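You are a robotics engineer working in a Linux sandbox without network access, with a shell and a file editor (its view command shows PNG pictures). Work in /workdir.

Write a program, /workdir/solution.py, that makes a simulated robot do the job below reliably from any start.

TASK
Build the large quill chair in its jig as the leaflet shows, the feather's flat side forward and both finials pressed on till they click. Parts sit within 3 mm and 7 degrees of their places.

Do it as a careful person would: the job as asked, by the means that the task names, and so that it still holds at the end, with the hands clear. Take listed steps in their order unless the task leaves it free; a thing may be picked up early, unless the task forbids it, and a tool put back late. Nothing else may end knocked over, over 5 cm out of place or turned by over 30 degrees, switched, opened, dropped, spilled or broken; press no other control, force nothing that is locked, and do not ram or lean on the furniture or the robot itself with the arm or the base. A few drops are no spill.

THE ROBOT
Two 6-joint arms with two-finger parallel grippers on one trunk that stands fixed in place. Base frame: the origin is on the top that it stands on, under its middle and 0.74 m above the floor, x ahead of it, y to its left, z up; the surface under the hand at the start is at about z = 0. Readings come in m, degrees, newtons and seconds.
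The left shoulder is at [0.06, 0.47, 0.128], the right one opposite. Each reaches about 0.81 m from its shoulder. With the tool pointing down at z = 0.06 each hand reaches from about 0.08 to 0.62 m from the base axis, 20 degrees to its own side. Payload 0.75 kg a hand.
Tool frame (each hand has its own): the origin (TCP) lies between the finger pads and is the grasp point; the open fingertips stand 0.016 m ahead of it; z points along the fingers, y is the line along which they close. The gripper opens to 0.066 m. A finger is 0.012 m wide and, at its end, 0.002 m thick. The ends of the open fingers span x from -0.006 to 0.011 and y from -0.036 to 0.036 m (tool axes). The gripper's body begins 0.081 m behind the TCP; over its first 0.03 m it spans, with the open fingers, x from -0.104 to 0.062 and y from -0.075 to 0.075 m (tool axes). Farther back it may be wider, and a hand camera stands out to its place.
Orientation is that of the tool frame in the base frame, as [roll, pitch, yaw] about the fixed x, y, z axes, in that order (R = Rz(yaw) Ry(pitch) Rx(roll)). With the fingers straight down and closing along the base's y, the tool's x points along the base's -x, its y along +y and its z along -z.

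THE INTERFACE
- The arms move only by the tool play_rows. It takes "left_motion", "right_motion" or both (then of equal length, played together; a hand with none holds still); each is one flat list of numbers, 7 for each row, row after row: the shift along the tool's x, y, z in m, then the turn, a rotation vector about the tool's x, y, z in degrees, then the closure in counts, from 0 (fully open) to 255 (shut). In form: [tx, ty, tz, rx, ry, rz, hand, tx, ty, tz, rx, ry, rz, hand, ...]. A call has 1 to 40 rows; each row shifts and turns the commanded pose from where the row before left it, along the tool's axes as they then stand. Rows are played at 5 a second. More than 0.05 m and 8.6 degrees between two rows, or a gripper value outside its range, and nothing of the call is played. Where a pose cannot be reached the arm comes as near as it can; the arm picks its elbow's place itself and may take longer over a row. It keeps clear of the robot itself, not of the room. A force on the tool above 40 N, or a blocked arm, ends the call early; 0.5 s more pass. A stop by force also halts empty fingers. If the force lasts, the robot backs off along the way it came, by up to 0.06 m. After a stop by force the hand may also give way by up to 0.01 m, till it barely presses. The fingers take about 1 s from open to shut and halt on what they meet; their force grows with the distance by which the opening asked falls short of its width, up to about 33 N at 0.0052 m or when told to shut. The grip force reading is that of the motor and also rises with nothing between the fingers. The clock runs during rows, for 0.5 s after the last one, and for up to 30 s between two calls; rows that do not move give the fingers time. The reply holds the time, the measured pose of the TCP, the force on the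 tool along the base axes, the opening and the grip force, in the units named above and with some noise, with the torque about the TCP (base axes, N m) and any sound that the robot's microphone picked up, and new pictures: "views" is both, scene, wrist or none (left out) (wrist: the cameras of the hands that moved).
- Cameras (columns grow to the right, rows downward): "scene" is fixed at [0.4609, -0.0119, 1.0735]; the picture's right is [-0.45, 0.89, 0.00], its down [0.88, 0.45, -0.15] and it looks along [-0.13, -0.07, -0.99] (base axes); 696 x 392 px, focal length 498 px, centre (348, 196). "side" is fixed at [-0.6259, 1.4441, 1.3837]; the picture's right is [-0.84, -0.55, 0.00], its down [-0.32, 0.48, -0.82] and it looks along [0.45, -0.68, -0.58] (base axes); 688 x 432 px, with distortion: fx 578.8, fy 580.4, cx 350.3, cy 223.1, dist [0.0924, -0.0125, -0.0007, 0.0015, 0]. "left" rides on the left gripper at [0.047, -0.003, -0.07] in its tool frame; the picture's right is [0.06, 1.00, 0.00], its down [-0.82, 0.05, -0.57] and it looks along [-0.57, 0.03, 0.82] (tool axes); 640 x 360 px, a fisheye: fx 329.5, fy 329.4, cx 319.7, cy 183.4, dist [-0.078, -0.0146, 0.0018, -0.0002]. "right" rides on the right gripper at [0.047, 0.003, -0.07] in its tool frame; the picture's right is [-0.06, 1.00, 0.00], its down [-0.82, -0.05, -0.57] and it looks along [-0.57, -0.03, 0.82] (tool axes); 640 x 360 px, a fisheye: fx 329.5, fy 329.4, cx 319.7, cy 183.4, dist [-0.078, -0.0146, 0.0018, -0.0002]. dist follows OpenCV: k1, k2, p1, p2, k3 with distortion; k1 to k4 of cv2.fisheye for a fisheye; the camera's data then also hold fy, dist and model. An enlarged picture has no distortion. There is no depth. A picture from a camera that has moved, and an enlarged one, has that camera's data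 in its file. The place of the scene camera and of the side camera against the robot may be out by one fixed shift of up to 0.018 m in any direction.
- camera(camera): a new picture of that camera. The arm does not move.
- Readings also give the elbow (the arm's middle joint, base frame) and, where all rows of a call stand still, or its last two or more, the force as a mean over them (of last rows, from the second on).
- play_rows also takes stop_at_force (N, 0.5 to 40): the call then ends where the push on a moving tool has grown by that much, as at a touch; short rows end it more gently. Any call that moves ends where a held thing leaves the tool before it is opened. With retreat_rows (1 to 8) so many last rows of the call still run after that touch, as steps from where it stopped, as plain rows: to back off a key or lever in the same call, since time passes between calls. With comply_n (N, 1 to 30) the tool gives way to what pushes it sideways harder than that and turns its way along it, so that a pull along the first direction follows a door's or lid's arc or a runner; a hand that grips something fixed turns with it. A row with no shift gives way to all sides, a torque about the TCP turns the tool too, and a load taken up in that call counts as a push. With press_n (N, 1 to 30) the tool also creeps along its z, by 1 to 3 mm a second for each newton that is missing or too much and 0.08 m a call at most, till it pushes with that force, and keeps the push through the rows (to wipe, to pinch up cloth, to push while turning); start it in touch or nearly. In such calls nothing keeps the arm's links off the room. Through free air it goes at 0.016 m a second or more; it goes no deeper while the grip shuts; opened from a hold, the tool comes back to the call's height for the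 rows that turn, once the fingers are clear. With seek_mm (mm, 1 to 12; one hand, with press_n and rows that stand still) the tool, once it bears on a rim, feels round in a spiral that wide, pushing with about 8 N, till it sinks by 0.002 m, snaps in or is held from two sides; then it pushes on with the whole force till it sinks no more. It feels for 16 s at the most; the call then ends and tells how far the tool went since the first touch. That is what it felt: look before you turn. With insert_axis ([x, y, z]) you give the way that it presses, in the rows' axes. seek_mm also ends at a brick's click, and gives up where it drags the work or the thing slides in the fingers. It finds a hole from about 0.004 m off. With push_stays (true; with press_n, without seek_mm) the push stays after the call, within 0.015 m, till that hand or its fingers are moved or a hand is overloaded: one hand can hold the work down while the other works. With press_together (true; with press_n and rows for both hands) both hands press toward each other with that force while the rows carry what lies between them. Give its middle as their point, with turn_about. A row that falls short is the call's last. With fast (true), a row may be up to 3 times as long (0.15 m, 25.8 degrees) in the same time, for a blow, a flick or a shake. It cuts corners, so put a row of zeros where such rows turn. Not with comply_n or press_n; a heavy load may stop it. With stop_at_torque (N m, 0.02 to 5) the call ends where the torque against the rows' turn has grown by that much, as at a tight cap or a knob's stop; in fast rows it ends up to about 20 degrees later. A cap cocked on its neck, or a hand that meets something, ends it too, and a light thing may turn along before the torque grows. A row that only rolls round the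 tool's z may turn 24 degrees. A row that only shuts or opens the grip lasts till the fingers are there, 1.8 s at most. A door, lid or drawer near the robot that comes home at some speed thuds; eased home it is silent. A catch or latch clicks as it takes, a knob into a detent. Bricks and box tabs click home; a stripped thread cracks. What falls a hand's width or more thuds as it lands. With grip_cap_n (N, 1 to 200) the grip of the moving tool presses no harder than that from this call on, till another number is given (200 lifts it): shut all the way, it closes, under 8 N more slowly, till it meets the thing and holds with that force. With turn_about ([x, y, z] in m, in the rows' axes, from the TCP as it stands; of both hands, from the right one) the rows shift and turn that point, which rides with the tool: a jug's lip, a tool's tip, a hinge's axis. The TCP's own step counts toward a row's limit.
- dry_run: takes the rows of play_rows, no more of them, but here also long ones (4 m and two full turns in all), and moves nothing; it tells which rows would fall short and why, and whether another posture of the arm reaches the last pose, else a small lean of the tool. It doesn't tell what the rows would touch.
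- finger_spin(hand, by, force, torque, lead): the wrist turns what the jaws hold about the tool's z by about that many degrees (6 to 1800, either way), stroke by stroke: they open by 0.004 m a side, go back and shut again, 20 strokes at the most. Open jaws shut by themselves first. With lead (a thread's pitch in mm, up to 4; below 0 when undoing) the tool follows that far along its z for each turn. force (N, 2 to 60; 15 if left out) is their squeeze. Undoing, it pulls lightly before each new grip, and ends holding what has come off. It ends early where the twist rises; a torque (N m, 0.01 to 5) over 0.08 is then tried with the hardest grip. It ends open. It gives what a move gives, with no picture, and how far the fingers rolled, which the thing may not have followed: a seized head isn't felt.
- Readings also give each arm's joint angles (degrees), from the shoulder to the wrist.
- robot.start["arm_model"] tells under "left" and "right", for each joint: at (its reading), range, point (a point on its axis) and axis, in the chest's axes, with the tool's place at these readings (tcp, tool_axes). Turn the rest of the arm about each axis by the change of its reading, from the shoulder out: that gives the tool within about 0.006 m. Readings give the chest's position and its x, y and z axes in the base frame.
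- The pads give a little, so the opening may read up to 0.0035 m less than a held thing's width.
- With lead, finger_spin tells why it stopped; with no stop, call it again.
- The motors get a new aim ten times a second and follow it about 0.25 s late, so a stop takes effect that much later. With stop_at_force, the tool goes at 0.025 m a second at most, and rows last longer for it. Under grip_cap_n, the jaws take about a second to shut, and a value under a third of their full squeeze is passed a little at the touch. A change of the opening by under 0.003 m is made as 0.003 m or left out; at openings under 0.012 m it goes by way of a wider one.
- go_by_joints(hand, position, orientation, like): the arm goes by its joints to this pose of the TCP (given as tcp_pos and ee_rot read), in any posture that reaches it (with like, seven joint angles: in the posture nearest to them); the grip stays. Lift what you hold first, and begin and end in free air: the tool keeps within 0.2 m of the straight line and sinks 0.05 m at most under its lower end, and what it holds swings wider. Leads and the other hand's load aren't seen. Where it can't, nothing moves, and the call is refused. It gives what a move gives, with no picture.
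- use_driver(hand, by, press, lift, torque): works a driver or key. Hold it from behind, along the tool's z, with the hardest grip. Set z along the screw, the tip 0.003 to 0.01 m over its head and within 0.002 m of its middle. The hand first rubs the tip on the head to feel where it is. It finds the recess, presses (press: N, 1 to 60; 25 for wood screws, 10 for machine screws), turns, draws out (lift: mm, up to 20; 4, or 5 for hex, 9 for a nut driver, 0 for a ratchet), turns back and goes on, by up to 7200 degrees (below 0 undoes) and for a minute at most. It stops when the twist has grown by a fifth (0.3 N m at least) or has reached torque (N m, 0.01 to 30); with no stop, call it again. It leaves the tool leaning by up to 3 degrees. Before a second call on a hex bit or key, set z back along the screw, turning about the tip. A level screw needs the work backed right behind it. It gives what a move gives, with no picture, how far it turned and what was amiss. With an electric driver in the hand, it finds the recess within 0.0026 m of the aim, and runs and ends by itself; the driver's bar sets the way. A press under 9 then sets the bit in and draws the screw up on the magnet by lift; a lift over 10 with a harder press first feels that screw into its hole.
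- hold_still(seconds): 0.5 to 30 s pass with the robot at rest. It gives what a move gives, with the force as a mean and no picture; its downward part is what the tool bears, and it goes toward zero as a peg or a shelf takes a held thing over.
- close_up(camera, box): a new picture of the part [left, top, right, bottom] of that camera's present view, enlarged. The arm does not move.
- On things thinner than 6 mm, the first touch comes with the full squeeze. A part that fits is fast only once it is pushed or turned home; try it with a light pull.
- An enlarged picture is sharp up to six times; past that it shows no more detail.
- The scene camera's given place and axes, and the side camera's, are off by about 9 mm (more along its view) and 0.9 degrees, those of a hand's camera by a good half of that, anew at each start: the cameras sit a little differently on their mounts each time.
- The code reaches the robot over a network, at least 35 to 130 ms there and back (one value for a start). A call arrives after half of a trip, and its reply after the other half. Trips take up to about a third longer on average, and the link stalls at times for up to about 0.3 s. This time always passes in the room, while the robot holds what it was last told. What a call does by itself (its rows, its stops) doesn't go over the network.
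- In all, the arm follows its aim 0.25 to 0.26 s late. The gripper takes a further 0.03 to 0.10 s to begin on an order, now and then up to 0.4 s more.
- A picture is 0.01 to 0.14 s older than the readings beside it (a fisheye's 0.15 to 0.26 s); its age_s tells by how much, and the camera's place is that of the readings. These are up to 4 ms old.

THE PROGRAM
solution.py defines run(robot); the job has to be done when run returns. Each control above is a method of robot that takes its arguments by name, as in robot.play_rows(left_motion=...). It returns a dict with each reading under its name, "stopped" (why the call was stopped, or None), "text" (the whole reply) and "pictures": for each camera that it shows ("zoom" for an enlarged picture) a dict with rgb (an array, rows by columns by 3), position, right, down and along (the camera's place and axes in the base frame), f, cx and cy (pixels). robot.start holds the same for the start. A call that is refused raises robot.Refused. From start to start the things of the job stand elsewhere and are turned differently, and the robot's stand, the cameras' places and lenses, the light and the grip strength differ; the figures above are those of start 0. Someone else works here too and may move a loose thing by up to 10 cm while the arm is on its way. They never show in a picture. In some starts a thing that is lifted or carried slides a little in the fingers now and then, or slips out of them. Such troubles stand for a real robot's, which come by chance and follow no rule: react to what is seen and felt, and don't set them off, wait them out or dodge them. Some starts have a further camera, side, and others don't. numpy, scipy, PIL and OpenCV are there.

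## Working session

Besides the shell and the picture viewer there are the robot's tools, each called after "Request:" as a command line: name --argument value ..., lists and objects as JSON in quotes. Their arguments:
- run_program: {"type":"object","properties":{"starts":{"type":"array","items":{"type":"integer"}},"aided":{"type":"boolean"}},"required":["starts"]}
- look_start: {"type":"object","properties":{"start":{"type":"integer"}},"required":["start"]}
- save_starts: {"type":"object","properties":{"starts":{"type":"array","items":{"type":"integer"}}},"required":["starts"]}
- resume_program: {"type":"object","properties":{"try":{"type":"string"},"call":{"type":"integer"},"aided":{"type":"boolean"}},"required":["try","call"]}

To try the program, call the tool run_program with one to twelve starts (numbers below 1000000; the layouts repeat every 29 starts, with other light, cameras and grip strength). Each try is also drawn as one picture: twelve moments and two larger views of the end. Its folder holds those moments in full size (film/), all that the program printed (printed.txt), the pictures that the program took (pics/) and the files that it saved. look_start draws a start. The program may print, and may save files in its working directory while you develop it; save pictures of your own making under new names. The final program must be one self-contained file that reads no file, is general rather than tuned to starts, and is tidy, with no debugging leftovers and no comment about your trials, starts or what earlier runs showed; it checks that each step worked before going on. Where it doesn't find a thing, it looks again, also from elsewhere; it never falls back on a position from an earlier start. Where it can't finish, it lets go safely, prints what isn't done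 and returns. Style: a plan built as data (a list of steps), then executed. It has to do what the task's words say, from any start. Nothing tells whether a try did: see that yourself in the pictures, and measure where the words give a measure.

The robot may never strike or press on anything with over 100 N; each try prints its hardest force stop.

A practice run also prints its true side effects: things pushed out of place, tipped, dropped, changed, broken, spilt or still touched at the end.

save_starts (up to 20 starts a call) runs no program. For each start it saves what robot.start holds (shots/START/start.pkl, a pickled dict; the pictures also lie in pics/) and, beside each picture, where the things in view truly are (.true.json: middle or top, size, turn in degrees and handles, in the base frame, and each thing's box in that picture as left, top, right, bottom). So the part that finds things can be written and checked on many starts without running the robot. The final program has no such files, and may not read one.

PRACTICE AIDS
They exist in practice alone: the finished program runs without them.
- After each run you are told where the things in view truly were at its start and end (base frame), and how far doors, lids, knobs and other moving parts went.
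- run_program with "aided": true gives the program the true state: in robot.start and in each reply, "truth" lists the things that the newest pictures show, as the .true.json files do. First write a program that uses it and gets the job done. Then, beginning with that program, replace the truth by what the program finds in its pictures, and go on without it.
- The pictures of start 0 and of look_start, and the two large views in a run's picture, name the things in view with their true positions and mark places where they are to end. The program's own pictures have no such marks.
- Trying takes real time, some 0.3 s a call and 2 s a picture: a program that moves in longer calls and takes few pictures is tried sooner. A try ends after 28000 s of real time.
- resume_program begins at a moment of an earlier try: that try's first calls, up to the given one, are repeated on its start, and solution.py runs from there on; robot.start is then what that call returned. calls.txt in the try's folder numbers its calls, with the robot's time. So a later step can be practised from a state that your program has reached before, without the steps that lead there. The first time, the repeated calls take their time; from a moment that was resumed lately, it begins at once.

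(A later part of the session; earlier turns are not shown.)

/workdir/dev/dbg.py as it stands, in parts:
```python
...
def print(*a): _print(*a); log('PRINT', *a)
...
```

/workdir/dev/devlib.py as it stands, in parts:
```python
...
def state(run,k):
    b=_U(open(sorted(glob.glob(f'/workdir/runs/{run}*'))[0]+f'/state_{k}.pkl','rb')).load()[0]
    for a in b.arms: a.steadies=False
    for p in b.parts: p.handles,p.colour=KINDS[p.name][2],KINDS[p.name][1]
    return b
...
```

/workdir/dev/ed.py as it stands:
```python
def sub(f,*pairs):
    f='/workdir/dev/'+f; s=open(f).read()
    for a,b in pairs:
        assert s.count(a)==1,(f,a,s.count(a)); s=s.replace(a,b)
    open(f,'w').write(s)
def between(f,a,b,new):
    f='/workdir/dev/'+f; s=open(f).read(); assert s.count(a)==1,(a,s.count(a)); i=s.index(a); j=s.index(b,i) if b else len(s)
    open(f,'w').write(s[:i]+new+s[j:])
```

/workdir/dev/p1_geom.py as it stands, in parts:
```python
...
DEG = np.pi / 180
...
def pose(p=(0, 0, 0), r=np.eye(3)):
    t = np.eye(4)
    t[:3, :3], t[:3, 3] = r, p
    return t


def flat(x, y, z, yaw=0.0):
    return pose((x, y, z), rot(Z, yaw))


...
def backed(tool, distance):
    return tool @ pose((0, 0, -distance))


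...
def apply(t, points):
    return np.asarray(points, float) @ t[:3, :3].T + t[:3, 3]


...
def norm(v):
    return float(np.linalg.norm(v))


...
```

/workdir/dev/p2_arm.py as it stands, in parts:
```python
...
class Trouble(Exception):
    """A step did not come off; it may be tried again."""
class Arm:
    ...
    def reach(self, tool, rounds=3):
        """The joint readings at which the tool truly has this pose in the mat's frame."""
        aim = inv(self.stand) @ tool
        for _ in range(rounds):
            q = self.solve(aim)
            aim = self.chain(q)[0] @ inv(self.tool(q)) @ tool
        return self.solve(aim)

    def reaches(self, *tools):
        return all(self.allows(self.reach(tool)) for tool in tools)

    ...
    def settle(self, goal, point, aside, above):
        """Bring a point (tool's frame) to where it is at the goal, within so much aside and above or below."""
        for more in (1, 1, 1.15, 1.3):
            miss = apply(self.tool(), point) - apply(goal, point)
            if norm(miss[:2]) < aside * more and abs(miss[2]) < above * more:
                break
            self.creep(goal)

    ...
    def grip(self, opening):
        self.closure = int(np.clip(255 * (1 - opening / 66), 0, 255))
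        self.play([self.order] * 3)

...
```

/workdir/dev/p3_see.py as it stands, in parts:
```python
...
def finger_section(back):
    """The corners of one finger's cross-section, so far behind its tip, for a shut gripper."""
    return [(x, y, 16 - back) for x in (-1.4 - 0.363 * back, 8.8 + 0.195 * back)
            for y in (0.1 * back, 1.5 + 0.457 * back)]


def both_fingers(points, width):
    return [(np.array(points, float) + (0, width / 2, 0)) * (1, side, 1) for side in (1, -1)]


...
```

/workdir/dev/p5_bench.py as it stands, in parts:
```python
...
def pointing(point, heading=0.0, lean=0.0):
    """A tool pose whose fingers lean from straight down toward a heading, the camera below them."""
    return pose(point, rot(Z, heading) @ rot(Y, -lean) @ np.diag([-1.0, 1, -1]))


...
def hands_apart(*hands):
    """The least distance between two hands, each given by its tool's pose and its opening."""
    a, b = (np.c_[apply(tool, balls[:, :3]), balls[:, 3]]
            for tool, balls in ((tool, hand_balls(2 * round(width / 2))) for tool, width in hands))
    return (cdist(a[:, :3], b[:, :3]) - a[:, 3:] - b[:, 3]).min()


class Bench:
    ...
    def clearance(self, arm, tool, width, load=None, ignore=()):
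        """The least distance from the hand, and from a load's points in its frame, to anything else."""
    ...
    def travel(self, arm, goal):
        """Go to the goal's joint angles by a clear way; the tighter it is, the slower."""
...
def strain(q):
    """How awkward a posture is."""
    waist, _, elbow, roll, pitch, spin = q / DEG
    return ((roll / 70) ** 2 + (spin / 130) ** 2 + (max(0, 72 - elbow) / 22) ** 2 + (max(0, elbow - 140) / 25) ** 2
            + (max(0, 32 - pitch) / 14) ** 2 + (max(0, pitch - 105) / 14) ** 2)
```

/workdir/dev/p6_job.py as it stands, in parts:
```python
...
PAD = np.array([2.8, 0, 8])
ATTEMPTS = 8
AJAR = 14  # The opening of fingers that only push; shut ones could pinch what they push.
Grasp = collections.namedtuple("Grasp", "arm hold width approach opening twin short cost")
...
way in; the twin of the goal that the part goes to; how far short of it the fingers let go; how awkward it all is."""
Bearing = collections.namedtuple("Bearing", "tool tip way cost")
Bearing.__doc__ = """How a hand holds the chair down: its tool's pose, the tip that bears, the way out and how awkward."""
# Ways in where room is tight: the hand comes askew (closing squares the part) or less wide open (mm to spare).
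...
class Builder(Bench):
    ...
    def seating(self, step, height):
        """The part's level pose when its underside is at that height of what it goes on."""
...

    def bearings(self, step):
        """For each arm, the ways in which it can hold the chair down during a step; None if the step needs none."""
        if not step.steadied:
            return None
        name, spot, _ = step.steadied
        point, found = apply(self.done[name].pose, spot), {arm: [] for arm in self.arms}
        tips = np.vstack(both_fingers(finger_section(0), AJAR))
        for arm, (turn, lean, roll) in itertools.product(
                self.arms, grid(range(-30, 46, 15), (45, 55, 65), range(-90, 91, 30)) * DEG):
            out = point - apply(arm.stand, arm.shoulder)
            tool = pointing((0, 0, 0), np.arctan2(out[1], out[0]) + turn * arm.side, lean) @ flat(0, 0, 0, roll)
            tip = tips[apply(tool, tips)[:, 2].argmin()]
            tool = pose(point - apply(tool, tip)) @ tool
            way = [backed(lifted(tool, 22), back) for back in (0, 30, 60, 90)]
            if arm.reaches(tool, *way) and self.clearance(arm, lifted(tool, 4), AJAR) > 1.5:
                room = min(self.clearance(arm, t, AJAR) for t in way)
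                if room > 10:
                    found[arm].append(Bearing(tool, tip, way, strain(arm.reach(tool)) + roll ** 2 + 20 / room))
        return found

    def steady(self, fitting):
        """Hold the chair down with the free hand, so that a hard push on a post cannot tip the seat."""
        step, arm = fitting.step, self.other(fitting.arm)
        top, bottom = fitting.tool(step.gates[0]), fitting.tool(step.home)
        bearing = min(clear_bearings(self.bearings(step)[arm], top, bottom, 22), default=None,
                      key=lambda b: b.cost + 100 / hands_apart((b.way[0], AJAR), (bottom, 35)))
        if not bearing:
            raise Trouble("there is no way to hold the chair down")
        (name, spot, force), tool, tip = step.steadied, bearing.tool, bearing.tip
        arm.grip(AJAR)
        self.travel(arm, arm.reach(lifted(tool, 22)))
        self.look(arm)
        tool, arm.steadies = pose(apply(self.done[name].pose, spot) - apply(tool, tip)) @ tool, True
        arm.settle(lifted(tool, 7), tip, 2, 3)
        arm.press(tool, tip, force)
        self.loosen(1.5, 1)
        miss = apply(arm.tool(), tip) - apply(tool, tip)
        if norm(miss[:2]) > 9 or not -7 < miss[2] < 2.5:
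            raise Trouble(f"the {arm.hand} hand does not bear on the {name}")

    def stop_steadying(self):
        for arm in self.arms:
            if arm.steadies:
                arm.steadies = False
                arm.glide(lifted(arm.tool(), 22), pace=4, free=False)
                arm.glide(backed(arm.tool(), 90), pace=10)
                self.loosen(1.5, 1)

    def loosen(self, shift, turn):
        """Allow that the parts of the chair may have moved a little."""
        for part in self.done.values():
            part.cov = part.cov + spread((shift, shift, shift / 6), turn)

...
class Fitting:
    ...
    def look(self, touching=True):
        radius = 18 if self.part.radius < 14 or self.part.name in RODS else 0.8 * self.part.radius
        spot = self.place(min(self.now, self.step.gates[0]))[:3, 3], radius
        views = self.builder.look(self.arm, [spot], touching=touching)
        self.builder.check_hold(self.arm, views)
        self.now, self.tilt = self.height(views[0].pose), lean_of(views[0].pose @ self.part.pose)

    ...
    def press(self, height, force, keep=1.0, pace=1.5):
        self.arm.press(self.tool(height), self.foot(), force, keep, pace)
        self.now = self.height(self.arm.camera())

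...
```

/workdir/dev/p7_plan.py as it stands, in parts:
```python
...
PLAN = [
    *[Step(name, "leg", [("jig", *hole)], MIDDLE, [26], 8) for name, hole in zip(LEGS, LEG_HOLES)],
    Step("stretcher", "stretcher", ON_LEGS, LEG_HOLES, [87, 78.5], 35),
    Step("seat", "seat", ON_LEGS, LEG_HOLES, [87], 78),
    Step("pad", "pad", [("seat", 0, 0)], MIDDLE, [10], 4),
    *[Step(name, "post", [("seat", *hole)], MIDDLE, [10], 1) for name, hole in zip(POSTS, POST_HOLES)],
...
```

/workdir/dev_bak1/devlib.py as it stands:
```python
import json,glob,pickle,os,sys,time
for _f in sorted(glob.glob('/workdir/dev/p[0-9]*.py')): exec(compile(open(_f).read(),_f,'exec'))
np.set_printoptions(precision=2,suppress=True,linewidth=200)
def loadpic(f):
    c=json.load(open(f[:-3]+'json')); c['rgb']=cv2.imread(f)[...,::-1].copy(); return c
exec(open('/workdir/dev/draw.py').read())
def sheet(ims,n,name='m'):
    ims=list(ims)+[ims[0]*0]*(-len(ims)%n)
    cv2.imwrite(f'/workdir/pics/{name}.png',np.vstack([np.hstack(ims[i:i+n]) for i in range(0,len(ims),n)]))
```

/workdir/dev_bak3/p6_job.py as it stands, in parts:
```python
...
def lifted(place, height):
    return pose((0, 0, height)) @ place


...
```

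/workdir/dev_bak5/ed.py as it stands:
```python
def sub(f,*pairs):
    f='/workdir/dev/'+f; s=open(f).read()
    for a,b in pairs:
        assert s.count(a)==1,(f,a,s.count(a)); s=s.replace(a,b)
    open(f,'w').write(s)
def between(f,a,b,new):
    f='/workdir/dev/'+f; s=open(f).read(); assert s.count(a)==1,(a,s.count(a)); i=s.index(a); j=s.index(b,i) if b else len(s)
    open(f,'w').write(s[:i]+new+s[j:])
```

View /workdir/pics/m.png

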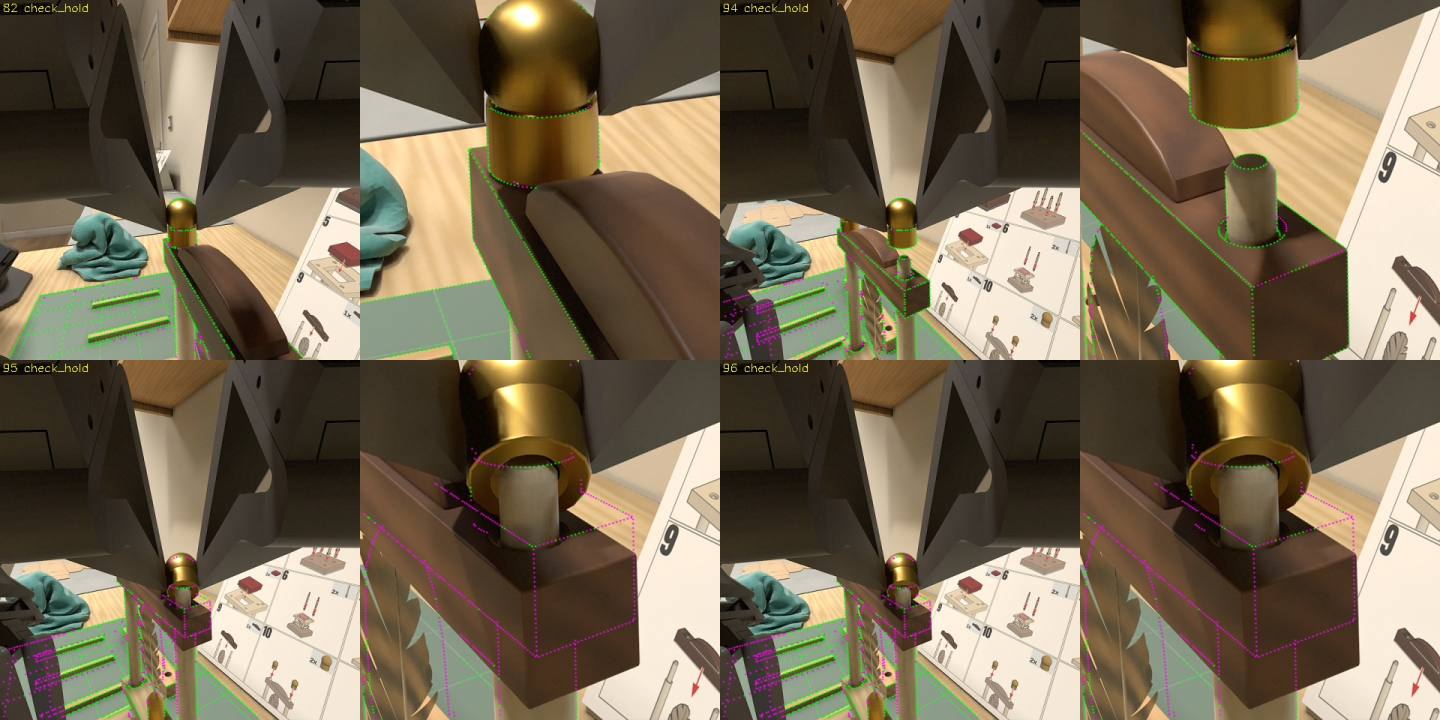

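```bash
cd /workdir/dev; awk '/look#502/{f=1} f' ../runs/047_start118953/log.txt | cut -c1-190 | head -75; ls ../runs/047_start118953/film; grep -E "^(49[89]|5[0-3][0-9]) " ../runs/047_start118953/calls.txt | cut -c1-120
```

```text
  look#502 l ok  859/1119 d [ 0.7 -0.4 -0.4] 
    creep  [-2.1 -0.1 14.5] -> [-0.3 -0.5  1.2] turn [-0.2  0.2  0.1] Fz -2
    press (8,) [-0.3 -0.5  8.2] -> [-0.4 -0.1  0. ] turn [-0.4  0.4  0.5] Fz 11
 steady left head -47 lean 45 apart 32 5s
    creep  [ 0.1 -2.5  7.2] -> [-0.  -1.1  1.6] turn [-0.   0.1 -0.1] Fz -1
  look#508 r ok  915/1121 d [-0.1  0.4 -0.3] 
   meas check_hold finial 0.93/87 d [ 0.1 -0.   0.  -0.  -0.5 -0. ] at [  6.6 -35.  245.7] ax [-0.  -0.4] yaw 60.0 v93 
    creep  [-0.7 -0.9 11.1] -> [ 0.3 -0.1  1.1] turn [ 0.1 -0.2  0. ] Fz -2
    press (5,) [ 0.3 -0.1  7.6] -> [0.  1.5 2.1] turn [ 0.4 -0.5  0.2] Fz 11
    creep  [ 0.   1.5 -8.4] -> [-1.1  0.6 -2.4] turn [-0.3  0.2  0.4] Fz 1
  look#513 r ok  853/1081 d [0.7 0.1 0.3] 
   meas check_hold finial 0.91/116 d [ 0.3 -0.1 -0.   0.  -1.1 -0. ] at [  7.  -33.7 236.3] ax [-0.1 -0.4] yaw 60.9 v94 
    press (5,) [-0.5  0.5  8.6] -> [ 0.2  0.4 -4.2] turn [-0.5 -0.   0.1] Fz 6
    press (11,) [0.2 0.4 2. ] -> [-0.8  0.8 -2.8] turn [-0.2 -0.   0.1] Fz -1
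  look#517 r ok T 566/1119 d [ 0.7  0.7 -0.5] post:0.4 feather:0.3 crest:0.3 
   meas check_hold finial 0.31/71 d [ 0.3 -0.2  0.7 -0.1 -0.4 -0. ] at [  7.2 -33.  219.1] ax [0.4 0.9] yaw 60.7 v95 
   meas check_hold finial 0.35/62 d [ 0.2 -0.1  0.1 -0.1 -0.9 -0.1] at [  7.4 -32.8 219.2] ax [-0.1  0.2] yaw 60.6 v96 
PRINT second finial: the finial is not seen in the fingers
   !! None thud
    grip 35.30 width 35.10
    creep  [ 13.   22.7 -23.2] -> [ 0.   1.1 -4.9] turn [-0.4  0.4 -0.1] Fz -0
  did release
  did open_up
    grip 66 width 65.90
  look#530 l ok  3893/4309 d [ 0.3 -0.9  0.5] finial:0.0 
    grip 66 width 65.90
  look#536 r ok  4037/4467 d [ 0.3  0.3 -0.2] finial:0.1 
  look#540 l ok  2185/2485 d [ 0.1 -0.6  0.5] 
   meas sits feather 0.70/168 d [-0.  -0.   0.1 -0.2 -0.1  3.6] at [  6.5  -0.  124.9] ax [-0.1  0.2] yaw 3.0 v97 
  sits False [-0.  -0.   0.1 -0.2 -0.1  3.6] sd 0.4
== 99 review ['feather'] call 540 t 1095 cpu 154
    rear right leg [ 0.5  1.3  0.6 -1.   0.3  0.1] 2/2 False
    front right leg [-0.2 -0.2  1.4 -0.6  0.1  0.1] 7/7 False
    rear left leg [ 0.1 -0.1  0.5 -0.2 -0.1  0.1] 0/0 False
    front left leg [-0.2  0.4  0.7 -0.2 -0.   0. ] 0/0 False
    stretcher [ 0.  -0.8 -0.6 -0.5 -0.1 -0.7] 0/0 False
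    seat [-0.3  0.  -1.   0.   0.  -0.5] 212/233 False
    pad [-0.3 -0.3 -0.   1.3 -0.1  0. ] 145/183 False
    left post [-0.  -0.2  0.3 -0.2 -0.1  0.2] 237/275 False
    right post [-0.1 -0.3  0.2 -0.  -0.1  0.7] 149/179 False
    back rail [ 0.  -0.4 -0.2 -0.1 -0.9 -0.3] 338/368 False
    crest [ 0.4 -0.5 -0.1 -0.1 -1.2 -0.3] 202/251 False
    first finial [-0.6  0.5  0.6  1.1  0.4  0.5] 87/100 True
== 10 feather call 540 t 1095 cpu 155
  look#543 l ok  2151/2433 d [ 0.3 -0.8  0.3] 
   meas sits feather 0.72/172 d [-0.  -0.   0.3 -0.8 -0.4  3.7] at [  6.5  -0.1 125. ] ax [-0.5  0.8] yaw 3.1 v98 
  sits False [-0.  -0.   0.3 -0.8 -0.4  3.7] sd 0.4
    grip 23 width 23.40
  look#548 r ok  1187/1366 d [ 0.2  0.2 -0.1] 
   meas grab feather 0.72/223 d [-0.   0.2 -0.2  0.8  0.3 -0.1] at [  6.5   0.1 124.8] ax [-0.1 -0. ] yaw 2.9 v99 
    creep  [-14.   -1.7   6.5] -> [0.1 0.1 1. ] turn [ 0.2  0.2 -0.3] Fz -2
    creep  [-13.   -0.6   9.7] -> [-0.   1.2  2.2] turn [ 0.4 -0.1  0.2] Fz 1
    creep  [-0.   1.2  2.2] -> [0.8 0.2 0. ] turn [-0.1 -0.1  0. ] Fz 0
    grip 0 width 8.60
  look#555 r ok T 927/1063 d [0.5 0.1 0.4] 
   meas grab feather 0.70/101 d [ 0.1 -0.1  0.1 -0.2  0.   0. ] at [  6.5   0.3 124.9] ax [-0.   0.1] yaw 3.0 v100 
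  did regrip
    press (4,) [-0.5 -0.1 -0.2] -> [-0.1  0.3 -0.7] turn [ 0.3  0.3 -0. ] Fz 2
  look#558 r ok T 1011/1178 d [ 0.4 -0.1  0.9] 
   meas check_hold feather 0.78/72 d [-0.1  0.   0.   0.   0.1  0. ] at [  6.8   0.6 124.9] ax [ 0.3 -0.4] yaw -0.2 v101 
    grip 30.60 width 30.40
    creep  [ 28.6   0.  -20.2] -> [ 0.1  0.8 -7. ] turn [-0.8  0.3 -0. ] Fz -3
  look#565 l ok  2201/2488 d [ 0.3 -0.5  0.3] 
   meas sits feather 0.75/172 d [ 0.3  0.2  0.5 -0.9 -0.6 -5.1] at [  7.1   0.3 125.3] ax [-0.6  0.9] yaw -5.6 v102 
  sits False [ 0.3  0.2  0.5 -0.9 -0.6 -5.1] sd 0.5
== 10 feather call 565 t 1148 cpu 162
  look#568 l ok  2193/2480 d [ 0.6 -0.6  0.5] 
   meas sits feather 0.74/173 d [ 0.2  0.2  0.5 -0.9 -0.5 -5.1] at [  7.2   0.2 125.2] ax [-0.5  0.9] yaw -5.7 v103 
  sits False [ 0.2  0.2  0.5 -0.9 -0.5 -5.1] sd 0.5
    grip 23 width 22.60
  look#573 r ok  1250/1416 d [0.4 0.3 0.3] 
   meas grab feather 0.76/212 d [-0.  -0.1 -0.3  0.9  0.7 -0.6] at [  7.1   0.1 124.9] ax [ 0.1 -0. ] yaw -6.3 v104 
    creep  [-11.8  -2.5  13. ] -> [1.1 0.4 1.8] turn [ 0.3  0.2 -0.2] Fz -0
    creep  [-11.9  -0.4  10.5] -> [-0.3  0.1  3.2] turn [ 0.3 -0.3 -0.1] Fz -1
    creep  [-0.3  0.1  3.2] -> [-0.2  0.8 -1.2] turn [0.2 0.1 0. ] Fz -1
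00_0s.png
01_38s.png
02_103s.png
03_156s.png
04_227s.png
05_321s.png
06_401s.png
07_556s.png
08_765s.png
09_945s.png
10_1104s.png
11_1258s.png
498 996.8 s close_up
499 999.6 s play_rows
500 1004.0 s play_rows
501 1009.9 s play_rows
502 1010.0 s close_up
503 1013.2 s play_rows
504 1017.9 s play_rows
505 1023.8 s play_rows
506 1026.5 s play_rows
507 1026.5 s close_up
508 1026.6 s close_up
509 1030.0 s play_rows
510 1034.5 s play_rows
511 1037.3 s play_rows
512 1037.3 s close_up
513 1037.4 s close_up
514 1042.5 s play_rows
515 1048.3 s play_rows
516 1048.3 s close_up
517 1048.3 s close_up
518 1050.6 s play_rows
519 1051.9 s play_rows
520 1053.3 s play_rows
521 1054.0 s play_rows
522 1057.0 s play_rows
523 1061.0 s play_rows
524 1064.5 s play_rows
525 1069.2 s play_rows
526 1073.0 s play_rows
527 1074.9 s play_rows
528 1074.9 s close_up
529 1075.0 s close_up
530 1075.0 s close_up
531 1079.9 s play_rows
532 1083.9 s play_rows
533 1085.5 s play_rows
534 1085.5 s close_up
535 1085.5 s close_up
536 1085.6 s close_up
537 1090.8 s play_rows
538 1095.2 s play_rows
539 1095.2 s close_up
```

```bash
cd /workdir/dev; awk '/look#573/{f=1} f' ../runs/047_start118953/log.txt | cut -c1-170 | sed -n 6,40p; for r in ../runs/04[4-7]*; do echo "$(basename $r): $(grep -E '^== (10|99)|meas (sits|grab|check_hold) feather|^    feather' $r/log.txt | awk '/^==/{printf "| "} /meas/{printf "%s:%s ",substr($2,1,1),$(NF-1)} /^    feather/{gsub(/[\[\]]/," "); printf "R:%s ",$7}' | cut -c1-300)"; done
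```

```text
    grip 0 width 8.60
  look#580 r ok T 930/1077 d [0.3 0.3 0.6] 
   meas grab feather 0.66/99 d [-0.1 -0.1  0.1  0.1 -0.7  0.1] at [  7.    0.2 125. ] ax [-0.6  0.2] yaw -6.0 v105 
  did regrip
    press (4,) [-0.4 -0.2 -0.3] -> [ 0.2  0.1 -0.9] turn [ 0.1  0.1 -0. ] Fz 2
  look#583 r ok T 701/1145 d [ 0.2 -0.5 -0.2] post:0.3 crest:0.3 
   meas check_hold feather 0.85/65 d [-1.4 -0.2  0.8 -0.3  2.   0. ] at [  6.1  -0.3 124.4] ax [ 2.  -0.2] yaw 0.3 v106 
    grip 23.60 width 23.80
    creep  [ 28.    4.6 -20.5] -> [-0.3  0.8 -5. ] turn [-0.6  0.1  0.1] Fz -0
  look#590 l FAIL  956/2481 d [ 0.6 -0.6  0.5] post:0.1 post:0.1 seat:0.2 pad:0.1 rail:0.2 crest:0.2 finial:0.2 finial:0.1 v107
  look#592 l FAIL  954/2463 d [ 0.6 -0.6  0.4] post:0.1 post:0.1 seat:0.2 pad:0.1 rail:0.2 crest:0.2 finial:0.2 finial:0.1 v108
   meas sits feather 0.19/157 d [ -0.1  -0.   -4.4   1.1  -0.6 -33.6] at [  7.    0.  120.2] ax [-0.9 -0.9] yaw -34.0 v109 
  look#595 l FAIL  1033/2588 d [ 0.6 -0.5  0.5] post:0.2 post:0.1 seat:0.4 pad:0.1 rail:0.2 crest:0.1 finial:0.2 finial:0.0 v110
  look#597 l FAIL  1032/2600 d [ 0.6 -0.6  0.7] post:0.2 post:0.1 seat:0.4 pad:0.1 rail:0.2 crest:0.1 finial:0.2 finial:0.0 v111
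   meas sits feather 0.39/162 d [ 0.   0.  -1.6  0.2  0.3 -3.1] at [  7.1   0.  123. ] ax [ 0.3 -0.2] yaw -3.5 v112 
  look#600 l FAIL  900/2364 d [ 0.4 -0.5  0.5] post:0.2 post:0.1 seat:0.2 pad:0.1 rail:0.2 crest:0.2 finial:0.1 v113
  look#602 l FAIL  909/2354 d [ 0.4 -0.5  0.6] post:0.2 post:0.1 seat:0.2 pad:0.1 rail:0.2 crest:0.2 finial:0.1 v114
   meas sits feather 0.31/147 d [ -0.   -0.    0.2   0.8  -0.7 -12.2] at [  7.    0.  124.8] ax [-0.8 -0.7] yaw -12.6 v115 
  sits False UNSEEN sd 0.7
PRINT feather: the feather is not seen in its place
  did open_up
  did open_up
  look#606 l ok  2126/4272 d [ 0.3 -0.9  0.2] post:0.2 post:0.2 seat:0.2 pad:0.1 rail:0.3 crest:0.4 finial:0.2 finial:0.0 
    grip 66 width 65.90
  look#612 r ok  2552/4555 d [ 0.1  0.3 -0.4] post:0.2 post:0.3 seat:0.2 pad:0.3 rail:0.3 crest:0.4 finial:0.0 finial:0.3 
  look#616 l ok  676/1308 d [ 0.8 -0.6  0.7] post:0.3 post:0.1 seat:0.3 pad:0.0 rail:0.3 crest:0.4 finial:0.1 
   meas sits finial 0.26/157 d [-0.3 -0.2 -1.4  1.4 -1.7  0. ] at [  7.   35.2 220.6] ax [-1.7 -1.3] yaw -0.5 v116 
  look#619 l ok  526/1039 d [ 0.  -0.   0.6] post:0.2 post:0.1 rail:0.3 crest:0.4 
   meas sits finial 0.32/151 d [-0.  -0.1 -2.3 -0.7  0.   0. ] at [  7.3  35.4 219.7] ax [0.  0.7] yaw -0.5 v117 
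  look#622 l ok  929/1808 d [ 0.5 -0.6  0.6] post:0.3 post:0.1 pad:0.1 rail:0.5 crest:0.1 finial:0.2 
   meas sits finial 0.13/198 d [ 0.2  0.   8.8 -0.2  1.2  0. ] at [  7.5  35.5 230.8] ax [1.2 0.2] yaw -0.5 v118 
  sits False UNSEEN sd 1.5
  look#625 l ok  1493/2968 d [ 0.3 -0.6  0.1] post:0.2 post:0.1 seat:0.2 rail:0.4 crest:0.1 
   meas sits pad 0.29/318 d [ 0.1 -0.   7.2  0.8  3.9  1. ] at [-33.3   0.4 106.8] ax [ 3.9 -0.7] yaw 1.0 v119 
  look#628 l ok  1492/2881 d [-0.1 -0.4  0.4] post:0.5 post:0.2 seat:0.2 rail:0.3 crest:0.4 finial:0.0 
044_start116026: | g:0.5 g:0.6 c:-0.7 c:-0.3 s:-5.3 | s:-5.3 g:-5.5 g:-5.6 c:-0.7 s:0.4 | R:0.7 s:38.0 s:-11.4 s:19.7 | | | | | | | | | | | | | 
044_start29009: | | g:0.6 g:0.8 c:-1.1 c:-0.5 s:-0.4 | R:-1.1 | R:-1.3 
044_start58013: | g:0.4 g:0.7 c:0.3 c:-0.3 s:0.0 s:-1.7 s:18.3 s:-6.9 | | | | | | | | | | 
044_start87015: | g:0.3 g:-0.0 c:0.7 c:0.5 s:0.3 | R:0.8 
045_start116026: 
046_start116026: | R:0.9 | R:0.6 
047_start118953: | g:0.7 g:1.0 c:0.1 c:0.2 s:2.5 s:3.0 | | s:3.1 g:2.9 g:3.0 c:-0.2 s:-5.6 | s:-5.7 g:-6.3 g:-6.0 c:0.3 s:-34.0 s:-3.5 s:-12.6 
047_start150865: | g:0.4 g:0.1 c:-0.1 c:0.4 s:-0.3 s:7.3 | | s:7.3 g:7.3 g:7.0 c:0.0 s:-1.9 | R:-2.2 | R:-2.4 | R:-2.4 | R:-2.5 | R:-2.5 | R:-2.4 | R:-2. 
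047_start182797: | g:0.4 g:0.3 g:-0.4 c:0.9 c:1.3 s:-0.8 | R:-0.3 s:-35.2 s:1.0 s:-26.7 | | | | | | | | | | | | | | | 
047_start214728: | g:0.5 g:0.5 g:0.2 c:-0.5 c:-0.3 s:-0.1 | R:-0.8 | R:-0.8 | R:-0.6 | R:-0.7 | R:-0.9 | R:-0.8 | R:-0.7 | R:-0.7 
```

```bash
cd /workdir/dev; cat > t12.py <<'EOF'
from devlib import *
for run in ('047_start150865','044_start29009','044_start87015'):
  b=state(run,12); step=PLAN[12]; pad=b.done['pad']; L,R=b.arms
  print(run,'shoulders',apply(L.stand,L.shoulder),apply(R.stand,R.shoulder))
  for arm in (L,):
    for flip in (0,180):
      for lean in (40,50,60,70,80):
        tool=b.seating(PLAN[6],4)@pointing((-10,0,13),0,lean*DEG)@flat(0,0,0,flip*DEG)@pose(-PAD)
        q=arm.reach(tool); way=[backed(tool,k) for k in (0,15,35,70)]
        out=[]
        for k in (12,13):
          st=PLAN[k]
          for head,ln in ((45,50),(60,50),(75,50),(90,50),(75,30),(90,70)):
            f=lambda h: b.seating(st,h)@pointing((0,0,12.6),head*DEG,ln*DEG)@pose(-PAD)
            out.append(min(hands_apart((t,65),(o,35)) for t in way for o in (f(44),f(12),backed(f(12),35))))
        print(arm.hand,flip,lean,(q/DEG).round(),arm.reaches(*way),f'strain {strain(q):.1f} room {b.clearance(arm,tool,52,ignore=[pad]):.1f} {min(b.clearance(arm,t,65,ignore=[pad]) for t in way):.1f}',np.round(out))
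EOF
python t12.py
```

```text
047_start150865 shoulders [-296.83  465.25  128.1 ] [-313.23 -474.61  128.1 ]
left 0 40 [-74.  25.  84.  41.  65. -87.] True strain 0.8 room -3.9 -3.9 [-41. -36. -26. -22. -25. -19. -17.  -6.  -2.   4.  -5.   7.]
left 0 50 [-77.  26.  88.  53.  65. -97.] True strain 1.1 room -3.6 -3.6 [-31. -33. -13.  -5.  -1.  -7.  -3.   8.  16.  21.  14.  25.]
left 0 60 [ -80.   28.   91.   64.   68. -107.] True strain 1.5 room -3.1 -3.1 [-16. -13.   1.  18.  20.  16.   6.  23.  35.  43.  35.  45.]
left 0 70 [ -82.   31.   93.   75.   72. -116.] True strain 1.9 room -2.2 -2.2 [ 7. 11. 18. 38. 42. 31. 20. 38. 55. 65. 56. 67.]
left 0 80 [ -83.   34.   95.   84.   78. -123.] True strain 2.3 room -4.0 -4.0 [26. 29. 39. 59. 64. 50. 35. 55. 74. 87. 78. 87.]
left 180 40 [-75.  25.  85.  41.  64.  92.] True strain 0.8 room -2.7 -2.7 [-14.  -9.   9.  27.  22.  16.   9.  17.  38.  40.  39.  39.]
left 180 50 [-78.  26.  89.  53.  65.  82.] True strain 1.0 room -2.2 -2.2 [12. 16. 30. 43. 48. 30. 29. 42. 52. 55. 54. 54.]
left 180 60 [-80.  28.  92.  65.  67.  72.] True strain 1.2 room -1.5 -1.5 [30. 39. 50. 58. 62. 44. 48. 59. 66. 70. 68. 69.]
left 180 70 [-82.  31.  94.  75.  72.  63.] True strain 1.4 room -2.6 -2.6 [44. 58. 65. 73. 78. 60. 65. 73. 81. 85. 83. 83.]
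left 180 80 [-83.  35.  95.  84.  78.  56.] True strain 1.6 room -7.0 -7.0 [ 59.  73.  81.  89.  94.  74.  79.  88.  95. 100.  98.  98.]
044_start29009 shoulders [-317.7   444.42  127.8 ] [-301.3  -495.43  127.8 ]
left 0 40 [-75.  26.  83.  46.  66. -93.] True strain 0.9 room -3.8 -3.8 [-41. -35. -26. -21. -25. -19. -17.  -6.  -2.   4.  -5.   7.]
left 0 50 [ -78.   27.   87.   58.   67. -103.] True strain 1.3 room -3.6 -3.6 [-31. -34. -13.  -5.  -2.  -7.  -3.   8.  16.  21.  14.  25.]
left 0 60 [ -81.   29.   90.   69.   69. -113.] True strain 1.7 room -3.0 -3.0 [-16. -13.   1.  18.  20.  16.   6.  23.  35.  42.  35.  45.]
left 0 70 [ -83.   32.   93.   80.   73. -122.] True strain 2.2 room -2.2 -2.2 [ 7. 11. 18. 38. 42. 31. 19. 38. 55. 65. 56. 67.]
left 0 80 [ -84.   35.   94.   89.   79. -129.] True strain 2.6 room -4.0 -4.0 [26. 29. 38. 59. 64. 50. 34. 54. 74. 87. 77. 87.]
left 180 40 [-76.  26.  84.  46.  66.  86.] True strain 0.9 room -2.7 -2.7 [-14. -10.   9.  27.  22.  16.   9.  16.  38.  40.  39.  39.]
left 180 50 [-79.  27.  88.  58.  66.  75.] True strain 1.0 room -2.2 -2.2 [12. 15. 30. 43. 48. 30. 28. 42. 52. 54. 53. 54.]
left 180 60 [-81.  29.  91.  70.  68.  65.] True strain 1.2 room -1.5 -1.5 [30. 39. 50. 58. 62. 44. 48. 59. 66. 70. 68. 68.]
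left 180 70 [-83.  32.  94.  80.  73.  57.] True strain 1.5 room -2.3 -2.3 [44. 58. 65. 73. 78. 60. 65. 73. 80. 85. 83. 83.]
left 180 80 [-84.  36.  95.  89.  79.  49.] True strain 1.8 room -6.7 -6.7 [59. 73. 80. 89. 94. 74. 79. 88. 95. 99. 98. 97.]
044_start87015 shoulders [-310.7   604.57  127.8 ] [-294.29 -335.29  127.8 ]
left 0 40 [-79.  65.  11.  40.  92. -73.] False strain 8.3 room -4.0 -4.1 [-40. -35. -27. -22. -26. -19. -18.  -6.  -2.   3.  -6.   6.]
left 0 50 [-82.  67.  11.  50.  90. -76.] False strain 8.5 room -3.8 -3.8 [-31. -35. -14.  -6.  -3.  -8.  -4.   7.  15.  20.  13.  24.]
left 0 60 [-84.  70.  11.  60.  88. -79.] False strain 8.7 room -3.2 -3.2 [-17. -14.  -0.  17.  19.  15.   5.  22.  34.  41.  34.  44.]
left 0 70 [-85.  73.  11.  70.  86. -83.] False strain 9.0 room -2.4 -2.4 [ 6. 10. 17. 37. 41. 30. 18. 37. 54. 64. 55. 66.]
left 0 80 [-86.  73.  17.  81.  85. -89.] False strain 8.1 room -4.0 -4.0 [25. 28. 38. 58. 63. 49. 33. 53. 73. 86. 76. 86.]
left 180 40 [-80.  65.  11.  40.  92. 106.] False strain 8.6 room -2.9 -2.9 [-15. -10.   7.  26.  21.  15.   8.  15.  36.  39.  38.  38.]
left 180 50 [-82.  68.  11.  50.  90. 104.] False strain 8.8 room -2.4 -2.4 [12. 15. 29. 42. 47. 29. 27. 41. 51. 54. 52. 53.]
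left 180 60 [-84.  70.  11.  60.  88. 100.] False strain 9.0 room -1.6 -1.7 [29. 38. 49. 57. 62. 43. 47. 58. 65. 69. 67. 67.]
left 180 70 [-85.  71.  17.  70.  85.  94.] False strain 7.8 room -2.8 -2.8 [43. 57. 64. 72. 77. 59. 64. 72. 80. 84. 82. 82.]
left 180 80 [-86.  71.  24.  81.  84.  87.] False strain 6.6 room -7.2 -7.1 [58. 72. 79. 88. 93. 73. 78. 87. 94. 98. 97. 97.]
```

```bash
cd /workdir/dev; cat > e.py <<'EOF'
from ed import *
between('p6_job.py','    def bearings(self, step):','    def steady(self, fitting):','''    def bearings(self, step):
        """For each arm, the ways in which it can hold the chair down during a step; None if the step needs none.
        It bears with the back of a finger, the tip turned a little up, since the thin tips dig in."""
        if not step.steadied:
            return None
        name, spot, _ = step.steadied
        point, found = apply(self.done[name].pose, spot), {arm: [] for arm in self.arms}
        backs = np.array(both_fingers(np.mean(finger_section(34)[1::2], 0), AJAR))
        for arm, turn, roll in itertools.product(self.arms, range(-48, 49, 4), (90, -90)):
            out = point - apply(arm.stand, arm.shoulder)
            tool = pointing((0, 0, 0), np.arctan2(out[1], out[0]) + turn * DEG, 69.5 * DEG) @ flat(0, 0, 0, roll * DEG)
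            back = backs[apply(tool, backs)[:, 2].argmin()]
            tool = pose(point + (0, 0, 1) - apply(tool, back)) @ tool
            way = [backed(lifted(tool, 22), far) for far in (0, 30, 60, 90)]
            if arm.reaches(tool, *way):
                room = min(self.clearance(arm, t, AJAR) for t in way)
                if room > 10 and self.clearance(arm, tool, AJAR, ignore=[self.done[name]]) > 3:
                    found[arm].append(Bearing(tool, back, way, strain(arm.reach(tool)) + 20 / room))
        return found

''')
sub('p6_job.py',('AJAR = 14  # The opening of fingers that only push; shut ones could pinch what they push.','AJAR = 6  # The opening of fingers that only push.'),
('"tool tip way cost"','"tool point way cost"'),('the tip that bears, the way out and how awkward.','the point that bears, the way out, how awkward.'))
between('p6_job.py','        (name, spot, force), tool, tip','    def stop_steadying','''        name, spot, force = step.steadied
        before = apply(self.done[name].pose, spot)
        arm.grip(AJAR)
        self.travel(arm, arm.reach(bearing.way[0]))
        self.look(arm)
        tool, arm.steadies = pose(apply(self.done[name].pose, spot) - before) @ bearing.tool, True
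        arm.settle(lifted(tool, 9), bearing.point, 2, 3)
        arm.press(tool, bearing.point, force)
        self.loosen(1.5, 1)
        miss = apply(arm.tool(), bearing.point) - apply(tool, bearing.point)
        if norm(miss[:2]) > 9 or not -7 < miss[2] < 6:
            raise Trouble(f"the {arm.hand} hand does not bear on the {name}")

''')
EOF
python e.py; cat > t12.py <<'EOF'
from devlib import *
for run in ('047_start150865','044_start87015'):
  b=state(run,12); step=PLAN[12]; pad=b.done['pad']; L,R=b.arms
  t=time.time(); B=b.bearings(step); print(run,[len(v) for v in B.values()],time.time()-t)
  for arm in (L,):
    for g in B[arm][::2]:
        tool=g.tool; q=arm.reach(tool); out=[]
        for k in (12,13):
          st=PLAN[k]
          for head,ln in ((45,50),(60,50),(75,50),(90,50)):
            f=lambda h: b.seating(st,h)@pointing((0,0,12.6),head*DEG,ln*DEG)@pose(-PAD)
            out.append(min(hands_apart((t,6),(o,35)) for t in g.way for o in (f(44),f(12),backed(f(12),35))))
        print(f'head {np.arctan2(tool[1,2],tool[0,2])/DEG:.0f} camside {tool[0,0]:.1f}',(q/DEG).round(),f'cost {g.cost:.1f} room {b.clearance(arm,tool,6,ignore=[pad]):.1f}',np.round(out))
EOF
python t12.py
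```

```text
047_start150865 [20, 22] 1.1637744903564453
head -50 camside 0.8 [-66.  14. 118. 141.  25. -57.] cost 5.7 room 4.6 [-12.   0.   9.  15.  37.  50.  51.  53.]
head -46 camside 0.7 [-67.  15. 117. 130.  28. -49.] cost 4.9 room 4.6 [-11.  -0.  11.  17.  34.  50.  51.  53.]
head -42 camside 0.7 [-69.  16. 116. 122.  31. -44.] cost 4.3 room 4.6 [-9. -0. 13. 20. 32. 48. 52. 53.]
head -38 camside 0.6 [-70.  17. 114. 114.  34. -39.] cost 4.0 room 4.7 [-9. -1. 16. 22. 29. 46. 52. 53.]
head -34 camside 0.6 [-72.  17. 113. 108.  37. -35.] cost 3.8 room 4.7 [-10.  -1.  15.  24.  26.  44.  52.  53.]
head -30 camside 0.5 [-73.  19. 111. 102.  41. -32.] cost 3.6 room 4.6 [-9. -1. 14. 27. 23. 41. 51. 52.]
head -26 camside 0.4 [-74.  20. 109.  97.  45. -30.] cost 3.4 room 4.6 [-9. -1. 12. 29. 21. 39. 51. 52.]
head -22 camside 0.4 [-75.  21. 107.  93.  49. -28.] cost 3.4 room 4.6 [-8. -1. 10. 30. 18. 36. 49. 51.]
head -18 camside 0.3 [-76.  22. 104.  89.  52. -27.] cost 3.5 room 4.9 [-7. -1.  8. 29. 15. 33. 47. 50.]
head -14 camside 0.2 [-77.  24. 102.  85.  56. -25.] cost 3.5 room 5.5 [-6. -2.  7. 27. 12. 30. 44. 49.]
044_start87015 [11, 17] 0.9938526153564453
head -55 camside 0.8 [-72.  35.  82. 109.  16. -25.] cost 5.0 room 4.8 [-14.  -3.   4.   9.  39.  47.  49.  51.]
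head -51 camside 0.8 [-74.  36.  80. 102.  20. -20.] cost 4.1 room 4.8 [-13.  -2.   7.  12.  36.  48.  49.  52.]
head -47 camside 0.7 [-75.  37.  79.  96.  24. -16.] cost 3.4 room 4.8 [-13.  -2.   9.  15.  33.  48.  50.  52.]
head -39 camside 0.6 [-77.  39.  74.  88.  34. -12.] cost 2.9 room 4.7 [-10.  -2.  13.  19.  28.  45.  50.  52.]
head -31 camside 0.5 [-79.  42.  68.  82.  43.  -9.] cost 2.8 room 4.8 [-11.  -3.  13.  24.  23.  40.  50.  51.]
head -23 camside 0.4 [-80.  46.  61.  78.  52.  -7.] cost 3.2 room 4.8 [-10.  -3.   9.  28.  17.  35.  48.  49.]
```

```bash
cd /workdir/dev; cat > t12.py <<'EOF'
from devlib import *
for run in ('047_start150865','044_start87015'):
  b=state(run,12); step=PLAN[12]; pad=b.done['pad']; L,R=b.arms; arm=L; print(run)
  point=apply(pad.pose,(-14,0,19))
  S=np.vstack(both_fingers(finger_section(34),6))
  for roll,lean in ((90,69.5),(-90,69.5),(180,74),(0,83)):
    for head in (-110,-95,-85,-45,-30,-15):
        tool=pointing((0,0,0),head*DEG,lean*DEG)@flat(0,0,0,roll*DEG)
        z=apply(tool,S)[:,2]; back=S[z<z.min()+.5].mean(0)
        tool=pose(point-apply(tool,back))@tool
        way=[backed(lifted(tool,22),k) for k in (0,30,60,90)]
        q=arm.reach(tool); out=[]
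        if not arm.reaches(tool,way[0]): continue
        for k in (12,13):
          st=PLAN[k]
          for hd,ln in ((45,50),(60,50),(75,50),(90,50)):
            f=lambda h: b.seating(st,h)@pointing((0,0,12.6),hd*DEG,ln*DEG)@pose(-PAD)
            out.append(min(hands_apart((t,6),(o,35)) for t in way for o in (f(44),f(12),backed(f(12),35))))
        print(roll,head,(q/DEG).round(),int(arm.reaches(*way)),f'strain {strain(q):.1f} room {b.clearance(arm,tool,6,ignore=[pad]):.1f} {min(b.clearance(arm,t,6) for t in way):.0f}',np.round(out))
EOF
python t12.py
```

```text
047_start150865
90 -110 [ -44.   25.  101.  -88.   58. -145.] 1 strain 2.8 room -14.8 -15 [-14. -15. -12. -13.  25.  30.  34.  37.]
90 -95 [ -47.   19.  110. -103.   44. -139.] 1 strain 3.3 room -18.9 -19 [-13. -13. -13. -12.  34.  37.  40.  42.]
90 -85 [ -50.   17.  114. -117.   35. -132.] 1 strain 3.8 room -9.4 -9 [-14. -12. -13. -11.  40.  41.  43.  46.]
90 -45 [-68.  15. 116. 128.  28. -48.] 1 strain 3.6 room 4.6 17 [-11.  -0.  12.  18.  33.  50.  51.  53.]
90 -30 [-73.  19. 111. 102.  41. -32.] 1 strain 2.2 room 4.6 14 [-9. -1. 14. 27. 24. 41. 51. 52.]
90 -15 [-77.  24. 102.  86.  55. -26.] 1 strain 1.5 room 5.3 10 [-6. -2.  7. 27. 13. 31. 45. 49.]
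-90 -110 [-44.  25. 100. -88.  58.  35.] 1 strain 1.7 room -9.9 -9 [-13. -14. -13. -13.  25.  29.  32.  36.]
-90 -95 [ -47.   19.  109. -103.   44.   40.] 1 strain 2.2 room -6.8 -8 [-12. -12. -12. -12.  34.  35.  38.  41.]
-90 -85 [ -50.   17.  114. -117.   35.   48.] 1 strain 2.9 room 2.5 -2 [-14. -12. -12. -12.  38.  39.  42.  45.]
-90 -45 [-68.  15. 117. 128.  28. 132.] 1 strain 4.5 room 4.6 17 [-11.  -0.  12.  17.  34.  50.  51.  53.]
-90 -30 [-73.  18. 111. 102.  41. 148.] 1 strain 3.4 room 4.6 17 [-9. -1. 14. 26. 24. 42. 52. 52.]
-90 -15 [-77.  23. 103.  86.  55. 154.] 1 strain 2.9 room 5.3 13 [-7. -1.  8. 28. 14. 32. 45. 49.]
180 -110 [-43.  26. 102. -94.  61. -49.] 1 strain 1.9 room -14.7 -15 [-9. -9. -7. -6. 36. 37. 38. 42.]
180 -95 [ -46.   21.  112. -110.   48.  -42.] 1 strain 2.6 room -3.1 -3 [-2.  1.  3.  5. 43. 44. 45. 48.]
180 -85 [ -50.   18.  116. -125.   40.  -33.] 1 strain 3.3 room 6.2 3 [ 3.  5.  7. 10. 46. 48. 49. 52.]
180 -45 [-68.  17. 119. 137.  35.  33.] 1 strain 3.9 room 6.2 16 [15. 16. 22. 29. 47. 57. 60. 61.]
180 -30 [-74.  20. 113. 110.  45.  49.] 1 strain 2.6 room 6.1 16 [15. 19. 26. 34. 42. 53. 60. 62.]
180 -15 [-78.  25. 104.  92.  58.  58.] 1 strain 1.9 room 6.1 14 [10. 21. 27. 37. 36. 47. 56. 59.]
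0 -110 [ -42.   29.  104. -103.   68.  139.] 1 strain 3.3 room -15.1 -9 [-13. -13. -12. -10.  46.  48.  51.  54.]
0 -95 [ -45.   24.  113. -120.   57.  148.] 1 strain 4.3 room -10.2 -6 [-14.  -8.  -2.  -0.  53.  54.  56.  59.]
0 -85 [ -49.   21.  118. -136.   51.  157.] 1 strain 5.2 room -10.2 -6 [-9. -3.  5. 10. 56. 57. 59. 61.]
0 -45 [ -69.   20.  121.  145.   48. -155.] 1 strain 5.7 room -11.0 -7 [-10.  10.  29.  37.  48.  65.  65.  67.]
0 -30 [ -75.   23.  115.  119.   55. -140.] 1 strain 4.1 room -0.5 2 [-10.  -0.  25.  44.  35.  59.  65.  66.]
0 -15 [ -79.   28.  106.  101.   66. -130.] 1 strain 3.1 room 1.9 9 [-10.  -7.  15.  40.  22.  46.  62.  64.]
044_start87015
90 -85 [ -62.   36.   80. -100.   20. -159.] 1 strain 4.2 room -10.7 -11 [-14. -13. -13. -13.  38.  39.  41.  45.]
90 -45 [-75.  37.  78.  95.  26. -15.] 1 strain 2.0 room 4.8 17 [-13.  -2.  10.  16.  32.  49.  50.  52.]
90 -30 [-79.  43.  68.  82.  43.  -9.] 1 strain 1.4 room 4.8 14 [-11.  -3.  12.  24.  22.  40.  50.  51.]
90 -15 [-81.  51.  51.  74.  62.  -4.] 1 strain 2.0 room 5.0 9 [-8. -3.  6. 26. 12. 29. 43. 47.]
-90 -110 [-56.  45.  63. -77.  49.   7.] 1 strain 1.4 room -12.1 -10 [-13. -13. -13. -13.  24.  29.  31.  35.]
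-90 -95 [-59.  39.  75. -87.  32.  12.] 1 strain 1.6 room -7.1 -7 [-14. -14. -13. -12.  32.  34.  37.  40.]
-90 -85 [-62.  36.  80. -98.  20.  19.] 1 strain 2.7 room 3.1 -2 [-13. -13. -11. -13.  36.  38.  40.  44.]
180 -110 [-55.  46.  66. -85.  51. -74.] 1 strain 1.9 room -13.2 -13 [-11. -10. -10.  -8.  35.  35.  37.  41.]
180 -95 [ -59.   39.   78. -100.   34.  -65.] 1 strain 2.3 room -2.4 -3 [-3. -1.  1.  3. 42. 42. 44. 47.]
180 -85 [ -62.   37.   83. -116.   24.  -53.] 1 strain 3.2 room 6.4 3 [ 1.  3.  5.  8. 45. 47. 48. 51.]
180 -45 [-75.  38.  81. 109.  29.  60.] 1 strain 2.7 room 6.1 15 [13. 14. 20. 27. 45. 55. 58. 60.]
180 -30 [-79.  43.  71.  91.  45.  72.] 1 strain 2.0 room 6.2 16 [13. 17. 24. 32. 41. 51. 58. 60.]
180 -15 [-82.  51.  55.  81.  62.  80.] 1 strain 2.3 room 6.2 12 [ 9. 19. 25. 35. 35. 46. 54. 57.]
0 -110 [-55.  47.  69. -99.  54. 117.] 1 strain 2.8 room -15.5 -9 [-12. -12. -11.  -9.  45.  48.  50.  53.]
0 -95 [ -59.   41.   81. -117.   41.  131.] 1 strain 3.8 room -10.4 -6 [-13.  -7.  -3.  -2.  51.  53.  55.  58.]
0 -85 [ -62.   38.   86. -135.   33.  145.] 1 strain 5.0 room -10.0 -6 [-10.  -4.   4.   8.  55.  56.  58.  60.]
0 -45 [ -76.   39.   84.  126.   37. -136.] 1 strain 4.3 room -13.0 -8 [-10.  10.  27.  35.  47.  63.  64.  65.]
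0 -30 [ -80.   45.   73.  105.   50. -120.] 1 strain 3.1 room -2.4 -0 [-10.  -2.  24.  42.  35.  57.  64.  65.]
0 -15 [ -83.   53.   56.   92.   65. -108.] 1 strain 2.9 room 2.1 7 [-10.  -8.  13.  39.  21.  45.  60.  62.]
```

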